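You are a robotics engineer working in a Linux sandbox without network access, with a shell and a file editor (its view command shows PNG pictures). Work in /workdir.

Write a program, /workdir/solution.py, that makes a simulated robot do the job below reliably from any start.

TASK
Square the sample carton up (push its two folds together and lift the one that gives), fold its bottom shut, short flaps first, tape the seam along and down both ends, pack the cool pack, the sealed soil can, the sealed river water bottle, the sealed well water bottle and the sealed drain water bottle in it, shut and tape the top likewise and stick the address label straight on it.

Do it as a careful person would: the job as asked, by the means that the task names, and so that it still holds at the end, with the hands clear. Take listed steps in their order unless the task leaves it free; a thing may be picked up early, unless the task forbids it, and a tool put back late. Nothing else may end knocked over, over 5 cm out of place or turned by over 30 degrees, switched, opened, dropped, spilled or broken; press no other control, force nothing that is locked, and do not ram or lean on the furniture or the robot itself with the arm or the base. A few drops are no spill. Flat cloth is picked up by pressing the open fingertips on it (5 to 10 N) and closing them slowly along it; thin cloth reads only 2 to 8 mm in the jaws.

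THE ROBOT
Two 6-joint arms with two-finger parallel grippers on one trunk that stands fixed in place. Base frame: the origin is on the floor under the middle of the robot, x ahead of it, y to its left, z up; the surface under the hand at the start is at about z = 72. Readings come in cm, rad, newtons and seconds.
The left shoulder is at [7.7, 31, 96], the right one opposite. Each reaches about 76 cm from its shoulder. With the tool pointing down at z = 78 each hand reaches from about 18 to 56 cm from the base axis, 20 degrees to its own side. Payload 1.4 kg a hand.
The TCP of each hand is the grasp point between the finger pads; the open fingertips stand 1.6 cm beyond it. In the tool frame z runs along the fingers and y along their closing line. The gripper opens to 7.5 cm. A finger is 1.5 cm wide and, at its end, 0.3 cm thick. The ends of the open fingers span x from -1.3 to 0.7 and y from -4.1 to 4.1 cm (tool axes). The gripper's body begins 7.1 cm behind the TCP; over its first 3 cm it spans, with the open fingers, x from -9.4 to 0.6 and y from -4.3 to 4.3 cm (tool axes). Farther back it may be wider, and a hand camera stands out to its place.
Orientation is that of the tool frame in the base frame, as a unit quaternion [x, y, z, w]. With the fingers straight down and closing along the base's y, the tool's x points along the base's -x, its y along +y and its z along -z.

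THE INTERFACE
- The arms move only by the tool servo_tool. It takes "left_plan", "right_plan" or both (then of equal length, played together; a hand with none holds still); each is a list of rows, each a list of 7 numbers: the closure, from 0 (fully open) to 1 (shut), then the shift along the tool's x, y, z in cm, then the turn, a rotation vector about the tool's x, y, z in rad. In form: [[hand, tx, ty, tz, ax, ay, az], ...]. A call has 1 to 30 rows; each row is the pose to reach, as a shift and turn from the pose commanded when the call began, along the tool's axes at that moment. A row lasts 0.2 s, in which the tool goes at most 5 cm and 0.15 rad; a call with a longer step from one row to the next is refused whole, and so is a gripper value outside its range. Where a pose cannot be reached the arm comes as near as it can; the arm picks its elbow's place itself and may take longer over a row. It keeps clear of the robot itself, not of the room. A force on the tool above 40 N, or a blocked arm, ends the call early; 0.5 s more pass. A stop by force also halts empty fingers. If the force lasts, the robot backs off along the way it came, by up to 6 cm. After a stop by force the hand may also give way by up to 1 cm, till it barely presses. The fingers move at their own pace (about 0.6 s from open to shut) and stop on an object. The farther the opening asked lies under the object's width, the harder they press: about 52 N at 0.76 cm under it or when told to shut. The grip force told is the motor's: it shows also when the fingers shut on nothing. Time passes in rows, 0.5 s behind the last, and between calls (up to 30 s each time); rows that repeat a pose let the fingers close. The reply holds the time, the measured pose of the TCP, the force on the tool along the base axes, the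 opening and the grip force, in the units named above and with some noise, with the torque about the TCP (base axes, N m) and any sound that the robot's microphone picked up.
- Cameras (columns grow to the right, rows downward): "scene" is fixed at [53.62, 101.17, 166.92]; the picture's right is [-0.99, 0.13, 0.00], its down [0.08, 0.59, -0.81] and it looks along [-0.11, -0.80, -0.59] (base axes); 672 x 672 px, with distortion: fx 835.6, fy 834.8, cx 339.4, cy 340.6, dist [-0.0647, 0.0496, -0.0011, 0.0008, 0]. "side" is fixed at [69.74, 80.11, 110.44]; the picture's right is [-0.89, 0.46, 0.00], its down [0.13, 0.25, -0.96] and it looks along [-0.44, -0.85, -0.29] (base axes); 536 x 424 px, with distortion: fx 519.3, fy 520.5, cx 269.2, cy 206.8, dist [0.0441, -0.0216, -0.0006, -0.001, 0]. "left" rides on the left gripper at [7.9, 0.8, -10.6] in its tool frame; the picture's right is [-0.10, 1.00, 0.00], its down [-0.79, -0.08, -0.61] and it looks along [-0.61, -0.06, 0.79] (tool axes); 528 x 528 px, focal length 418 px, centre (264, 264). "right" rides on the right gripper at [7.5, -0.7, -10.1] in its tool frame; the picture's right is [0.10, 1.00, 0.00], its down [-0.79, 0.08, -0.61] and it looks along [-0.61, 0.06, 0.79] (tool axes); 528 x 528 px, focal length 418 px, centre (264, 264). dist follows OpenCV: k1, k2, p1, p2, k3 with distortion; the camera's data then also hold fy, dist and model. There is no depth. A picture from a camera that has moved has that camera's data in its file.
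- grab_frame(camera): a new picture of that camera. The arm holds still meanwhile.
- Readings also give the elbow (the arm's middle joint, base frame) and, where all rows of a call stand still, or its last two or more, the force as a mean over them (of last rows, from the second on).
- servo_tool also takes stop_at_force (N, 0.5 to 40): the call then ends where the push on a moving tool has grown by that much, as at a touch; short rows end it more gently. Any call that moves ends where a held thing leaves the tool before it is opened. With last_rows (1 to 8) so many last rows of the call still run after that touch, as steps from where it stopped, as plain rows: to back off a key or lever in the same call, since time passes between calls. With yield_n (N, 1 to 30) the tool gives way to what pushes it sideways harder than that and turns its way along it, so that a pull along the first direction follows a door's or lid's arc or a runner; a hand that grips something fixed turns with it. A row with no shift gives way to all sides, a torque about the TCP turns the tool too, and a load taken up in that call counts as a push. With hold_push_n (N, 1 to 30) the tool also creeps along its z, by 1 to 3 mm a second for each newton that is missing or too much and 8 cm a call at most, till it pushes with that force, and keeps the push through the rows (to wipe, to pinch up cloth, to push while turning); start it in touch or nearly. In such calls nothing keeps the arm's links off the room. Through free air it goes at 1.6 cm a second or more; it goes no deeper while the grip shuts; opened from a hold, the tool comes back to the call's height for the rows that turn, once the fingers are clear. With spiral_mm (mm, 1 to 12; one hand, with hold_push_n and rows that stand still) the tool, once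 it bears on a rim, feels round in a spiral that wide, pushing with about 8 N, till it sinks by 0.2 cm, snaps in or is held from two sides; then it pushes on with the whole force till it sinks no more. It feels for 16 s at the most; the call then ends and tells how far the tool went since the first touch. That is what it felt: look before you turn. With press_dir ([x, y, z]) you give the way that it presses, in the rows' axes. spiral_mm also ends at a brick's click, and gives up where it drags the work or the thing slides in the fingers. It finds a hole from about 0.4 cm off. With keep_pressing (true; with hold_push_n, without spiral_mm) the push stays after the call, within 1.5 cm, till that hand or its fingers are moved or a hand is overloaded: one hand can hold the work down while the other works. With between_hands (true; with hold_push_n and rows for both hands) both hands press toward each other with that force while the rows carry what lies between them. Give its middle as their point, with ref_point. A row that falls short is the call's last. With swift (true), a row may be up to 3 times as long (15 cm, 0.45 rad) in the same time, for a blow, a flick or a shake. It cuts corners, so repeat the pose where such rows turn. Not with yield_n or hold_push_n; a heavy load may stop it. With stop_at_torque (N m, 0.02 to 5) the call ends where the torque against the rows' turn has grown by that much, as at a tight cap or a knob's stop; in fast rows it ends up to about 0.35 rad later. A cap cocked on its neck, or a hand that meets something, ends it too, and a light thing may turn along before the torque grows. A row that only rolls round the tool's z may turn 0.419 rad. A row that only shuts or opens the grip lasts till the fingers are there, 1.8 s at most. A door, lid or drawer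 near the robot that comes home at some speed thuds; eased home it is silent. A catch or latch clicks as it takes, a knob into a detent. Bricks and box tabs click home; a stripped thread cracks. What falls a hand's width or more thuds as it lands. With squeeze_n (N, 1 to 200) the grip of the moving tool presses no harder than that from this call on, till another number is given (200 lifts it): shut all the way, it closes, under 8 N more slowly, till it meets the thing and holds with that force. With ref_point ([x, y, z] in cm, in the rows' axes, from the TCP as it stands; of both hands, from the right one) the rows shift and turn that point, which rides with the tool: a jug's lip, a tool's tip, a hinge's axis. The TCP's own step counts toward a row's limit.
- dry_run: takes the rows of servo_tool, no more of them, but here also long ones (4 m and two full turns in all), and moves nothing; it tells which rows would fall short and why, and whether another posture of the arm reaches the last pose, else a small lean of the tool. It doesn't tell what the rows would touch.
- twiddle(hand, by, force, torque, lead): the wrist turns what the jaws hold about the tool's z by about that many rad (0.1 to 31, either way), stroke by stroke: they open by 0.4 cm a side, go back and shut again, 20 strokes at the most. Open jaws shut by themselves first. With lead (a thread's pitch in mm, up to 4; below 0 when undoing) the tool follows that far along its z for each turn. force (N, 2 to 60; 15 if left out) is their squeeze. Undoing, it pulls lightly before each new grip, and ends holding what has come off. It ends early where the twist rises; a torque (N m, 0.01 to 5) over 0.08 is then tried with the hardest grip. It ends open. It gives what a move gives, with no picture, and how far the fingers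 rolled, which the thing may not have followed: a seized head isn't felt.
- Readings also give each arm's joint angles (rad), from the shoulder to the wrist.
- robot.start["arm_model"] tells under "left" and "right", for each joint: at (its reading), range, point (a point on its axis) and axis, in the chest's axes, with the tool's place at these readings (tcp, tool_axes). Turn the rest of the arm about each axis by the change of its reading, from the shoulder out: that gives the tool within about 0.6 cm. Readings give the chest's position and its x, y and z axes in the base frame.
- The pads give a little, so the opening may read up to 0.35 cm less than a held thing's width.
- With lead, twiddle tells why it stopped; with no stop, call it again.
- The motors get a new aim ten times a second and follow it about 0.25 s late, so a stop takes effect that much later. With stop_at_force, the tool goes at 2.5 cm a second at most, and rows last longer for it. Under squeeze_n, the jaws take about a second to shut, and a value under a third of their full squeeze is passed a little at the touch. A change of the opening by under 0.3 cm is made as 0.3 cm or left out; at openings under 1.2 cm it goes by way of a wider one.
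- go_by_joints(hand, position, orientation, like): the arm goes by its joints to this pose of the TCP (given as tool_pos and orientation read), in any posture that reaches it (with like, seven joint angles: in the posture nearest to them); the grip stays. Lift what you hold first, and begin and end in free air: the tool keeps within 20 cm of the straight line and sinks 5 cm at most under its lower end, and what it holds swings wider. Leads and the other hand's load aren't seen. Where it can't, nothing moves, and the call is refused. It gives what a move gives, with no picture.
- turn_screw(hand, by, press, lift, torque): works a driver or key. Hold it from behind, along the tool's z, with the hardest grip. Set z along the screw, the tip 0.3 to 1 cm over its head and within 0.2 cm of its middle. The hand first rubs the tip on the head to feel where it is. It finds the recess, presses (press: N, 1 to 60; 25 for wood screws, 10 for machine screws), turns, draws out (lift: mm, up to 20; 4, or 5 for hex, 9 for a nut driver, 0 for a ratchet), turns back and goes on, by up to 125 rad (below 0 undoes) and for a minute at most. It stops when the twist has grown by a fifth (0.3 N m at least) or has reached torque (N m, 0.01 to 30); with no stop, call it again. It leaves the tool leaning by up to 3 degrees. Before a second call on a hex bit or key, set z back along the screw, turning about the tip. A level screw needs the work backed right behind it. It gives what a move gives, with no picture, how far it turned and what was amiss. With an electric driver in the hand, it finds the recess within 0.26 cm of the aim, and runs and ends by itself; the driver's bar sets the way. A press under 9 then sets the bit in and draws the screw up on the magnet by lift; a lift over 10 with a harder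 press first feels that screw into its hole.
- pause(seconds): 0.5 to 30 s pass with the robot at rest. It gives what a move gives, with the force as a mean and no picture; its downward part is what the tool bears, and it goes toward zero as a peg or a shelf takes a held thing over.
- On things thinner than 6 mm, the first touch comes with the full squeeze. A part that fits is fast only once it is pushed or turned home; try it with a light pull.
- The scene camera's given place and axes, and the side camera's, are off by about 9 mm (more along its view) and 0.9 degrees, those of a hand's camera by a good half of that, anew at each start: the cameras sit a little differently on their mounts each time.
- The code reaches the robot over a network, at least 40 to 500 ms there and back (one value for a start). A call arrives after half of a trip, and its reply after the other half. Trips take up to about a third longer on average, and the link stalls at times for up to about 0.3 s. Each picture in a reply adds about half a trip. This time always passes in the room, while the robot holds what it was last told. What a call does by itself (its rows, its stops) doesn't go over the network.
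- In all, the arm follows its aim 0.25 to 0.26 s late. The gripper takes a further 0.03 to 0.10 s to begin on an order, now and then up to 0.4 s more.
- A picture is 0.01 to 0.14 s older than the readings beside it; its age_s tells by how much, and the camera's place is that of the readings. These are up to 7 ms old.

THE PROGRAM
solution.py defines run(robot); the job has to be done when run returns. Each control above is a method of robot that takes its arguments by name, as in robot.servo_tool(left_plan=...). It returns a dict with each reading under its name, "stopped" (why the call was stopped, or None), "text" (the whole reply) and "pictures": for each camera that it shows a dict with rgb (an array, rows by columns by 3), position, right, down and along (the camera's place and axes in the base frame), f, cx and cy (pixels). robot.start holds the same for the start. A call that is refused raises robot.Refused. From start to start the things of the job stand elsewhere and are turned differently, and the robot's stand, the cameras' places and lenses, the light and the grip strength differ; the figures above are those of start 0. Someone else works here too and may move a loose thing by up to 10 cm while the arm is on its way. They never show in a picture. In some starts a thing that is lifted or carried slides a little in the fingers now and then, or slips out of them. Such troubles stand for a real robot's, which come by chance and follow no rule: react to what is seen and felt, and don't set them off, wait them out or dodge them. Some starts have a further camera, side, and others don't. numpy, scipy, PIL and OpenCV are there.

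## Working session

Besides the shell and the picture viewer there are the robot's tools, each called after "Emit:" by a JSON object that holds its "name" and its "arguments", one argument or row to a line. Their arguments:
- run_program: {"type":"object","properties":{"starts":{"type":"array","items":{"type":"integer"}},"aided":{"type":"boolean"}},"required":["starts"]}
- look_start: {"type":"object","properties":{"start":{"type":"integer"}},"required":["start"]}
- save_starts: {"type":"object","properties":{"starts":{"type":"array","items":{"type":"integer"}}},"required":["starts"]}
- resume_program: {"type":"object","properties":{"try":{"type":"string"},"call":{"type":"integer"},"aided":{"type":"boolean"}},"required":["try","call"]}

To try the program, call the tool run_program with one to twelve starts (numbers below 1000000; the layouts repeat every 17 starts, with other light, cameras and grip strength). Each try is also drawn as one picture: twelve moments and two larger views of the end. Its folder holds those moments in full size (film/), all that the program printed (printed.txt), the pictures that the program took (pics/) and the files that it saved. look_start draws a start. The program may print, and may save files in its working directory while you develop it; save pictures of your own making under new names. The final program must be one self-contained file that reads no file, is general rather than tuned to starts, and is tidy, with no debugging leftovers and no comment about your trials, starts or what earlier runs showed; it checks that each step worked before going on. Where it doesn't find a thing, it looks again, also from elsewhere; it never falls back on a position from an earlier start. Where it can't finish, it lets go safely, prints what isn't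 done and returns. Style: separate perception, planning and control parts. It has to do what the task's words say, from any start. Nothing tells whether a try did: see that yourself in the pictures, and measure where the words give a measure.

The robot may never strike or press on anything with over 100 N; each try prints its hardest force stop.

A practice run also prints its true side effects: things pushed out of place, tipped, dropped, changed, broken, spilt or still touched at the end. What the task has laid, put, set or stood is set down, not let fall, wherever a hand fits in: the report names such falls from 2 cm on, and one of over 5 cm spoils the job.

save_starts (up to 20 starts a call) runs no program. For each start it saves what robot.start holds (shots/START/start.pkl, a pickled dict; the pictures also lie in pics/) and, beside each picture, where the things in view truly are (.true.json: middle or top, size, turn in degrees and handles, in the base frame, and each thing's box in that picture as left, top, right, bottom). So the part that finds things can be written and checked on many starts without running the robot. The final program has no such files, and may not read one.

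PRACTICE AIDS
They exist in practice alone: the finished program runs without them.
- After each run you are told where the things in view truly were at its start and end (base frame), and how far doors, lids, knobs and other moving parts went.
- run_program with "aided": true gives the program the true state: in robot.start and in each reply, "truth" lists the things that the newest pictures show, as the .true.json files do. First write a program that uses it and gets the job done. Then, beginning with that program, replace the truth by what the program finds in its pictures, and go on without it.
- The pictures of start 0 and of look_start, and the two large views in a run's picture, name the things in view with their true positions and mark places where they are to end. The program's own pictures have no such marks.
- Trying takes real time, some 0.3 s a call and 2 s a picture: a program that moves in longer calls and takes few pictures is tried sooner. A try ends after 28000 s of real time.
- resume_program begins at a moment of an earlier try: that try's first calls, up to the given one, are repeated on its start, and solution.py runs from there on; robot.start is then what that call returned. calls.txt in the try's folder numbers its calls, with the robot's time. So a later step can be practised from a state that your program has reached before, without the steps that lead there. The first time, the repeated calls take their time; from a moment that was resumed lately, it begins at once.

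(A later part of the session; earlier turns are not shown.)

Emit:
{"name": "resume_program", "arguments": {
  "try": "054_start0",
  "call": 43,
  "aided": true
}}

```text
start 0: the program ran to its end; ended at 408 s after 124 calls; force stops 0; side effects: none; picture: runs/065_start0/film.png
truly, at the start (base frame, cm): sample carton middle [33.1, -17.5, 72.2], turned -135.0 degrees; cool pack middle [42.3, 8.6, 73.2], turned 6.0 degrees; sample carton inside top [29.9, -14.4, 80.3], turned -135.0 degrees; sealed soil can middle [56.1, 17.0, 73.6], turned 168.0 degrees; sealed river water bottle middle [47.8, 19.6, 75.8], turned -160.0 degrees; sealed well water bottle middle [51.8, 4.6, 75.8], turned -162.0 degrees; sealed drain water bottle middle [63.6, 8.0, 75.8], turned 31.0 degrees; address label middle [61.7, -6.6, 79.5], turned -135.0 degrees; sample carton left top flap middle [41.8, -21.2, 72.8], turned to 0.0 degrees (shut 90.0, open 0.0); sample carton front top flap middle [39.5, -24.0, 72.2], turned to 0.0 degrees (shut 90.0, open 0.0); sample carton left wall middle [35.6, -15.1, 72.8], turned to 2.0 degrees (shut 90.0, open 0.0); sample carton back top flap middle [28.2, -35.3, 73.1], turned to 0.0 degrees (shut 90.0, open 0.0); sample carton left bottom flap middle [29.4, -8.9, 72.8], turned to 0.0 degrees (shut 90.0, open 0.0); sample carton back wall middle [21.8, -28.8, 73.1], turned to 178.0 degrees (shut 90.0, open 0.0); sample carton front bottom flap middle [26.6, -11.1, 72.2], turned to 0.0 degrees (shut 90.0, open 0.0); sample carton back bottom flap middle [15.3, -22.4, 73.1], turned to 0.0 degrees (shut 90.0, open 0.0)
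truly, at the end (base frame, cm): sample carton middle [32.7, -18.6, 85.1], turned -75.0 degrees; cool pack middle [70.6, -26.0, 73.2], turned 21.0 degrees; sample carton inside top [40.6, -16.5, 89.6], turned -75.0 degrees; sealed soil can middle [56.1, 17.0, 73.6], turned 168.0 degrees; sealed river water bottle middle [47.8, 19.6, 75.8], turned -160.0 degrees; sealed well water bottle middle [56.7, 8.8, 75.8], turned -160.0 degrees; sealed drain water bottle middle [63.6, 8.0, 75.8], turned 31.0 degrees; address label middle [61.7, -6.6, 79.5], turned -135.0 degrees; sample carton left wall middle [37.8, -5.5, 85.1], turned to 87.5 degrees (shut 90.0, open 0.0); sample carton left bottom flap middle [38.6, -9.2, 91.4], turned to 67.9 degrees (shut 90.0, open 0.0); sample carton right bottom flap middle [42.9, -24.6, 91.6], turned to 63.5 degrees (shut 90.0, open 0.0); sample carton front bottom flap middle [32.6, -18.6, 94.3], turned to -1.3 degrees (shut 90.0, open 0.0); sample carton back bottom flap middle [48.8, -15.1, 94.3], turned to -1.4 degrees (shut 90.0, open 0.0); sample carton left top flap middle [37.7, -5.5, 76.4], turned to -0.7 degrees (shut 90.0, open 0.0); sample carton right wall middle [43.7, -28.1, 85.1], turned to 87.5 degrees (shut 90.0, open 0.0); sample carton back wall middle [48.7, -15.1, 85.1], turned to 92.5 degrees (shut 90.0, open 0.0)
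truly, parts that move: sample carton left top flap turns from 90 (shut) to 0 (open) degrees: 0 at the start, -0.8 to 0 on the way, -0.7 at the end; sample carton front top flap turns from 90 (shut) to 0 (open) degrees: 0 at the start, 0 to 1.6 on the way, 1.1 at the end; sample carton left wall turns from 90 (shut) to 0 (open) degrees: 2 at the start, 2 to 122.6 on the way, 87.5 at the end; sample carton back top flap turns from 90 (shut) to 0 (open) degrees: 0 at the start, 0 to 0.5 on the way, 0.1 at the end; sample carton left bottom flap turns from 90 (shut) to 0 (open) degrees: 0 at the start, 0 to 130.3 on the way, 67.9 at the end; sample carton back wall turns from 90 (shut) to 0 (open) degrees: 178 at the start, 57.4 to 178 on the way, 92.5 at the end; sample carton front bottom flap turns from 90 (shut) to 0 (open) degrees: 0 at the start, -8.5 to 0.1 on the way, -1.3 at the end; sample carton back bottom flap turns from 90 (shut) to 0 (open) degrees: 0 at the start, -6.4 to 0.7 on the way, -1.4 at the end
ABORT   File "/workdir/dev/sol.py", line 1335, in plan_route
    return plan_route(arm, start, goal, room, wanted / 2)
  File "/workdir/dev/sol.py", line 1336, in plan_route
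    raise Setback('no free way for the arm')
sol.Setback: no free way for the arm
```

```bash
cd /workdir; cat tmp/p4a.txt; dev/lg 065 300 | grep -v -e skim -e take_item -e set_item -e 'approach' -e look_at -e park
```

```text
0 t2 11 110 2.6 W [ 40. -14. -76.] F [ 41.5 -14.  -69. ] sq [2.7, 2.4] up 1.4 ('right', (48, 25, 90)) -76.0 slide (30,) 2
1 no room to work in 52 (np.float64(0.9278758315095214),)
2 t2 19 88 2.4 W [ 40. -20. -76.] F [ 40. -18. -99.] sq [3.2, 2.9] up 1.5 ('right', (60, -25, -90)) -76.0 slide (28,) 3
3 t1 12 26 2.0 W [ 40. -18. -76.] F [  40.   -2. -111.] sq [3.2, 2.4] up 1.4 ('right', (60, 0, -90)) -76.0 slide (26,) 4
4 t2 18 115 2.6 W [ 40. -14. -76.] F [  43.  -14. -111.] sq [3.2, 3.2] up 3.0 ('right', (48, 0, -90)) -76.0 slide (30,) 3
5 t2 10 115 2.0 W [ 40. -18. -76.] F [ 40. -12. -69.] sq [2.4, 1.7] up 1.4 ('right', (60, 25, 90)) -76.0 slide (24,) 3
6 t1 16 87 2.6 W [ 40. -16. -76.] F [ 41.5 -14.  -99. ] sq [3.2, 3.1] up 2.4 ('right', (60, 0, -90)) -76.0 slide (30,) 1
7 t0 26 18 2.4 W [ 40.  -8. -76.] F [ 41.5  10.  -69. ] sq [2.7, 2.1] up 0.8 ('left', (60, -25, 90)) -106.0 slide (30,) 3
8 t2 20 110 1.8 W [ 40. -14. -76.] F [ 41.5 -14.  -69. ] sq [2.7, 2.4] up 1.4 ('right', (48, 25, 90)) -76.0 slide (30,) 2
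/workdir/runs/065_start0
resume (np.float64(0.03354101966249348), '/workdir/runs/054_start0/state/43.pkl', 43)
F [ 41.5 -14.  -75. ] W [ 40. -16. -76.]
   off leafl[-1.  -0.2 -1. ] addre[-0.7 -0.4 -0.4] tape [-0.9  0.1  0.5] carto[-0.7 -0.3 -0.6] cool [-0.6  0.  -1. ] soil [-0.4 -0.5  0. ] river[-0.3 -0.4  0. ] well [-0.5 -0.6  0. ] drain[-
== checkpoint 69 clear t=176
#75 slide_flat:2259 L 32,-4,74 e-0.3,-0.2,0.1 a1 g0.0 | R 31,-34,74 e-0.3,0.3,0.0 a0 g0.0 
#76 slide_flat:2260 L 32,-4,73 e-0.4,-0.2,0.3 a1 g0.0 F0,0,-4 | R 31,-34,73 e-0.2,0.3,0.2 a1 g0.0 F0,0,-4 
#77 slide_flat:2261 L 27,-0,73 e-0.1,-0.6,0.2 a1 g0.0 F-0,-2,-4 | R 53,-15,73 e0.4,0.2,0.2 a1 g0.0 F1,2,-4 
#78 slide_flat:2263 L 27,-0,80 e-0.3,-0.2,-0.3 a1 g0.0 | R 53,-15,80 e-0.0,0.2,-0.4 a1 g0.0 
   off leafl[-1.  -0.2 -1. ] addre[-0.7 -0.4 -0.4] tape [-0.9  0.1  0.5] carto[-0.7 -0.4 -0.1] cool [-0.6  0.  -1. ] soil [-0.4 -0.5  0. ] river[-0.3 -0.4  0. ] well [-0.5 -0.6  0. ] drain[-
(0.9922839403152466, np.float64(1.0386904761904763))
== checkpoint 81 slide t=206
   T [40.6, -5.4, 72.2] yaw -75 tilt 0 | Bw=178 Lw=2
#87 square_up:2294 L 37,7,73 e-0.1,0.0,-0.1 a1 g0.0 | R 48,-34,73 e0.4,-0.3,0.3 a1 g0.0 
   T [40.6, -5.4, 72.2] yaw -75 tilt 0 | Rw=2
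#88 square_up:2295 L 37,7,71 e-0.0,-0.0,0.7 a1 g0.0 | R 48,-34,71 e0.2,-0.3,0.6 a1 g0.0 
#89 square_up:2297 L 36,7,72 e0.0,0.0,0.3 a1 g0.0 | R 48,-34,73 e-0.1,-0.1,-0.4 a1 g0.0 
   T [40.4, -5.0, 72.2] yaw -74 tilt 0 |
   T [40.4, -4.5, 72.2] yaw -75 tilt 0 |
   T [40.2, -3.8, 72.2] yaw -75 tilt 0 |
#99 pop_open:2276 R 47,-30,75 e-0.0,0.0,-0.2 a0 g0.0 F-1,5,0 
   T [40.2, -3.7, 72.8] yaw -74 tilt 3 |
#100 pop_open:2278 R 46,-27,82 e-0.4,0.6,0.2 a2 g0.0 F-2,9,-3 
   T [40.0, -3.1, 72.2] yaw -76 tilt 0 | Bw=141 Lw=39 Rw=39
#101 square_up:2305 R 41,-10,87 e-0.4,-0.1,-0.7 a1 g0.0 F-1,3,-3 
   T [41.2, -5.7, 72.9] yaw -75 tilt 3 | Bw=57 Lw=123 Rw=123
#102 square_up:2307 R 46,-30,85 e-0.0,-0.2,-0.0 a0 g0.0 
   T [40.7, -3.4, 72.2] yaw -76 tilt 0 | Bw=129 Lw=51 Rw=51
#103 square_up:2308 L 36,11,84 e-0.1,-0.0,-0.2 a0 g0.0 | R 47,-33,91 e2.7,-0.9,-0.9 a8 g0.0 
   T [40.5, -3.6, 72.2] yaw -75 tilt 0 |
   box  [ 39.9  -3.9 -75.4  49.6   3.3   2.2  -0.1   1.1] err [-0.6 -0.3 -0.4 -0.6  3.3  2.2 -0.1  1.1] (np.float64(0.9817073170731707), 2)
== checkpoint 106 square t=268
#111 stand_up:2319 R 48,-9,97 e-0.3,-0.2,-0.3 a1 g2.2 
   T [43.7, -2.8, 81.0] yaw -75 tilt 44 |
#112 stand_up:2319 R 50,-9,97 e-0.2,0.0,-0.2 a0 g1.9 
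   T [44.3, -2.6, 81.8] yaw -76 tilt 49 |
#113 stand_up:2320 R 50,-9,97 e0.1,0.1,0.1 a1 g0.3 
   T [43.9, -2.4, 82.1] yaw -74 tilt 51 | Bb=-6 Bw=131 Lw=49 Rw=49
#114 stand_up:2323 R 42,-18,97 e0.6,0.2,0.4 a2 g0.3 
   T [33.5, -10.2, 84.4] yaw -75 tilt 71 | Bb=-3 Bw=140 Lw=40 Rw=40
#115 stand_up:2324 R 42,-18,97 e0.1,-0.0,0.1 a0 g2.0 
   T [33.1, -10.3, 84.3] yaw -75 tilt 70 | Bb=-0 Bw=134 Lw=46 Rw=46
#116 stand_up:2326 R 46,-17,102 e0.1,0.0,-0.1 a0 g3.5 
   T [39.6, -8.4, 85.1] yaw -78 tilt 90 | Bw=128 Lw=52 Rw=52
   box  [ 46.6 -12.2 -79.6  53.4   2.5   2.3   3.7  -0.9] err [-0.4 -0.4 -1.6  0.   2.5  1.6  3.3 -1. ] (np.float64(0.9438943894389439), 2)
== checkpoint 120 stand t=307
#126 hold_square:2334 L 42,1,96 e-0.0,-0.2,0.0 a1 g5.0 | R 50,-24,96 e-0.1,-0.2,-0.4 a1 g5.0 
   T [39.3, -8.4, 85.1] yaw -78 tilt 89 | Bw=124 Lw=56 Rw=56
#127 hold_square:2335 L 42,1,96 e-0.1,-0.1,-0.2 a1 g0.2 | R 50,-24,96 e-0.1,-0.3,-0.4 a1 g0.3 
   T [39.7, -9.0, 85.1] yaw -81 tilt 90 |
#128 hold_square:2340 L 34,-5,96 e0.3,-0.3,0.2 a1 g0.2 | R 44,-27,96 e0.4,0.0,0.2 a1 g0.3 
   T [33.3, -18.5, 85.4] yaw -77 tilt 89 | Bw=85 Lw=95 Rw=95
   box  [ 40.  -16.  -76.   90.    2.5   2.3   3.7  -0.9] err [-1.1  0.1  1.  -4.   2.9  1.6  3.5  0.3] [-0.1  0.3  0.6  0.   0.   0.   0.   0. ]
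== checkpoint 129 hold t=330
#130 bend:2360 L 34,-6,96 e0.1,-0.1,-0.0 a1 g0.2 F0,-2,-0 | R 44,-27,96 e0.2,-0.4,0.1 a1 g0.3 F-0,1,0 
   T [33.0, -18.7, 85.4] yaw -78 tilt 90 | Bw=88 Lw=92 Rw=92
#131 bend:2360 L 35,-9,96 e-0.1,0.4,0.2 a1 g2.6 F1,-3,-1 | R 44,-27,96 e0.3,-0.1,0.1 a1 g0.3 F-1,2,0 
   T [32.8, -18.4, 85.4] yaw -77 tilt 90 | Lb=13
#132 bend:2360 L 35,-10,95 e-0.1,0.2,0.3 a1 g3.5 F1,-4,-3 | R 44,-27,96 e0.3,-0.1,0.1 a1 g0.3 F-1,3,0 
   T [32.8, -18.5, 85.4] yaw -76 tilt 90 | Lb=29
#133 bend:2360 L 36,-11,94 e-0.0,-0.2,-0.0 a0 g3.9 F1,-4,-4 | R 44,-27,96 e0.3,-0.1,0.0 a1 g0.3 F-1,3,0 
   T [32.8, -18.5, 85.4] yaw -76 tilt 90 | Lb=49
#134 bend:2360 L 36,-12,94 e-0.1,0.1,0.6 a1 g3.9 F1,-3,-4 | R 44,-27,96 e0.3,-0.1,0.0 a1 g0.3 F-1,2,0 
   T [32.8, -18.5, 85.3] yaw -76 tilt 90 | Fb=-5 Lb=55
#135 bend:2360 L 36,-13,93 e-0.2,0.1,1.2 a1 g3.8 F0,-2,-5 | R 44,-27,96 e0.3,-0.1,0.1 a1 g0.3 F-0,1,0 
   T [32.8, -18.5, 85.3] yaw -76 tilt 90 | Fb=-8 Ft=2 Lb=63
#136 start_left_flap:2369 L 35,-10,104 e1.9,-3.7,0.3 a14 g3.8 | R 44,-27,96 e0.3,-0.2,0.0 a1 g0.3 
   T [32.8, -18.4, 85.3] yaw -76 tilt 90 | Fb=-1 Lb=30
#137 fold_short:2389 L 37,-6,104 e-0.0,0.1,-0.3 a1 g0.0 
#138 fold_short:2390 L 37,-6,96 e-0.0,0.1,-0.2 a0 g0.0 
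#139 bend:2360 L 38,-9,95 e-0.2,0.1,0.1 a0 g0.0 F0,-1,-1 | R 44,-27,96 e0.2,-0.0,0.0 a1 g0.3 F-0,1,0 
   T [32.6, -18.3, 85.3] yaw -76 tilt 90 | Bw=90 Lb=41 Lw=90 Rw=90
#140 bend:2360 L 38,-10,93 e-0.1,-0.1,-0.1 a0 g0.0 F0,-2,-3 | R 44,-27,96 e0.2,-0.0,0.0 a1 g0.3 F-0,1,0 
   T [32.6, -18.3, 85.3] yaw -76 tilt 90 | Lb=58
#141 bend:2360 L 39,-10,92 e-0.2,-0.1,0.1 a0 g0.0 F0,-1,-4 | R 44,-27,96 e0.2,-0.0,0.0 a1 g0.3 F-0,1,0 
   T [32.6, -18.3, 85.3] yaw -76 tilt 90 | Lb=74
#142 bend:2360 L 39,-11,90 e-0.2,-0.0,-0.3 a0 g0.0 F0,-0,-5 | R 44,-27,96 e0.2,-0.0,0.0 a1 g0.3 F-0,0,0 
   T [32.6, -18.3, 85.3] yaw -76 tilt 90 | Lb=95
#143 bend:2360 L 39,-11,89 e-0.2,0.1,-0.2 a1 g0.0 F-0,1,-4 | R 44,-27,96 e0.2,-0.1,-0.0 a1 g0.3 F0,-1,0 
   T [32.6, -18.3, 85.3] yaw -76 tilt 90 | Lb=112
#144 bend:2360 L 39,-10,87 e-0.3,0.2,-0.2 a1 g0.0 F-0,2,-4 | R 44,-27,96 e0.2,0.0,-0.0 a1 g0.3 F0,-2,0 
   T [32.6, -18.3, 85.3] yaw -76 tilt 90 | Lb=130
#145 fold_short:2394 L 38,-9,102 e0.0,0.0,0.1 a0 g0.0 | R 44,-27,96 e0.2,-0.0,-0.0 a1 g0.3 
   T [32.6, -18.2, 85.3] yaw -76 tilt 90 | Lb=68
#146 fold_first_shorts:2408 R 44,-27,96 e0.2,-0.0,-0.0 a1 g3.0 
#147 fold_first_shorts:2409 R 44,-27,103 e0.1,-0.0,-0.3 a1 g3.0 
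#151 back_up:2376 L 36,-1,90 e0.0,0.0,-0.1 a0 g0.0 
#152 back_up:2377 L 37,-5,88 e-0.1,0.1,-0.1 a1 g0.0 
#153 fold_short:2389 R 43,-30,104 e0.0,0.1,0.0 a0 g0.0 
#154 fold_short:2389 R 43,-30,104 e0.0,0.1,0.0 a0 g0.0 
#155 fold_short:2390 R 43,-30,96 e0.3,0.0,0.1 a1 g0.0 
#156 bend:2360 R 42,-27,96 e0.1,-0.3,-0.0 a1 g0.0 F-0,1,-0 | L 37,-5,88 e0.2,-0.1,-0.1 a0 g0.0 F0,-1,0 
   T [32.4, -17.9, 85.3] yaw -75 tilt 90 | Bw=93 Lw=87 Rb=8 Rw=87
#157 bend:2360 R 42,-26,96 e-0.1,-0.2,-0.1 a1 g0.0 F-1,3,-2 | L 37,-5,88 e0.2,-0.1,-0.1 a1 g0.0 F1,-3,0 
   T [32.5, -17.9, 85.2] yaw -75 tilt 90 | Rb=24
#158 bend:2360 R 42,-24,95 e-0.2,-0.2,-0.1 a0 g0.0 F-1,4,-3 | L 37,-5,88 e0.2,-0.1,-0.1 a1 g0.0 F1,-3,0 
   T [32.5, -17.9, 85.1] yaw -75 tilt 90 | Rb=39
#159 bend:2360 R 42,-23,94 e-0.2,-0.0,-0.3 a1 g0.0 F-1,3,-4 | L 37,-5,88 e0.2,-0.1,-0.1 a1 g0.0 F0,-2,0 
   T [32.5, -17.9, 85.1] yaw -75 tilt 90 | Rb=56
#160 bend:2360 R 41,-22,92 e-0.1,-0.1,-0.1 a1 g0.0 F-0,1,-4 | L 37,-5,88 e0.2,-0.1,-0.1 a1 g0.0 F0,-1,0 
   T [32.5, -17.9, 85.1] yaw -75 tilt 90 | Rb=69
#161 bend:2360 R 41,-22,91 e-0.2,-0.1,-0.4 a1 g0.0 F-0,0,-5 | L 37,-5,88 e0.2,-0.1,-0.1 a1 g0.0 F0,-0,0 
   T [32.6, -17.9, 85.1] yaw -75 tilt 90 | Rb=90
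#162 bend:2360 R 41,-22,89 e-0.1,-0.2,-0.4 a1 g0.0 F0,-1,-4 | L 37,-5,88 e0.2,-0.1,-0.1 a1 g0.0 F-0,1,0 
   T [32.6, -17.9, 85.1] yaw -75 tilt 90 | Rb=108
#163 bend:2360 R 41,-22,87 e-0.2,-0.3,-0.3 a1 g0.0 F0,-2,-3 | L 37,-5,88 e0.2,0.0,-0.1 a1 g0.0 F-0,1,0 
   T [32.7, -18.6, 85.1] yaw -75 tilt 90 | Rb=121
#164 fold_short:2394 R 42,-23,102 e0.1,-0.1,0.0 a1 g0.0 | L 37,-5,88 e0.2,-0.1,-0.1 a1 g0.0 
   T [32.7, -18.6, 85.1] yaw -75 tilt 90 | Rb=64
#165 fold_backed:2400 L 36,-1,90 e0.1,-0.2,0.0 a0 g0.0 
ABORT   File "/workdir/dev/sol.py", line 1335, in plan_route
    return plan_route(arm, start, goal, room, wanted / 2)
  File "/workdir/dev/sol.py", line 1336, in plan_route
    raise Setback('no free way for the arm')
sol.Setback: no free way for the arm

== checkpoint 167 end t=406
```

```bash
cd /workdir; ls; wc -l src/*.py dev/*.py
```

```text
dev
pics
runs
shots
solution.py
src
start0
tmp
   219 src/a_geometry.py
   128 src/b_robot.py
   249 src/b_things.py
   195 src/c_control.py
   423 src/d_perception.py
   171 src/e_planning.py
   257 src/f_motions.py
   181 src/g_layout.py
   136 src/h_items.py
   191 src/j_worker.py
    80 src/k_items.py
   112 src/l_erect.py
   128 src/m_fold.py
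     4 src/z_job.py
   184 dev/arm.py
    36 dev/base.py
    32 dev/col.py
     7 dev/crop.py
   143 dev/ctl.py
    87 dev/devrun.py
    25 dev/dry.py
     5 dev/ed.py
    24 dev/exp.py
    30 dev/fold.py
    22 dev/gun.py
    51 dev/kin.py
    17 dev/mont.py
  2474 dev/sol.py
     3 dev/stub.py
    26 dev/todo.py
    19 dev/todo_main.py
  5659 total
```

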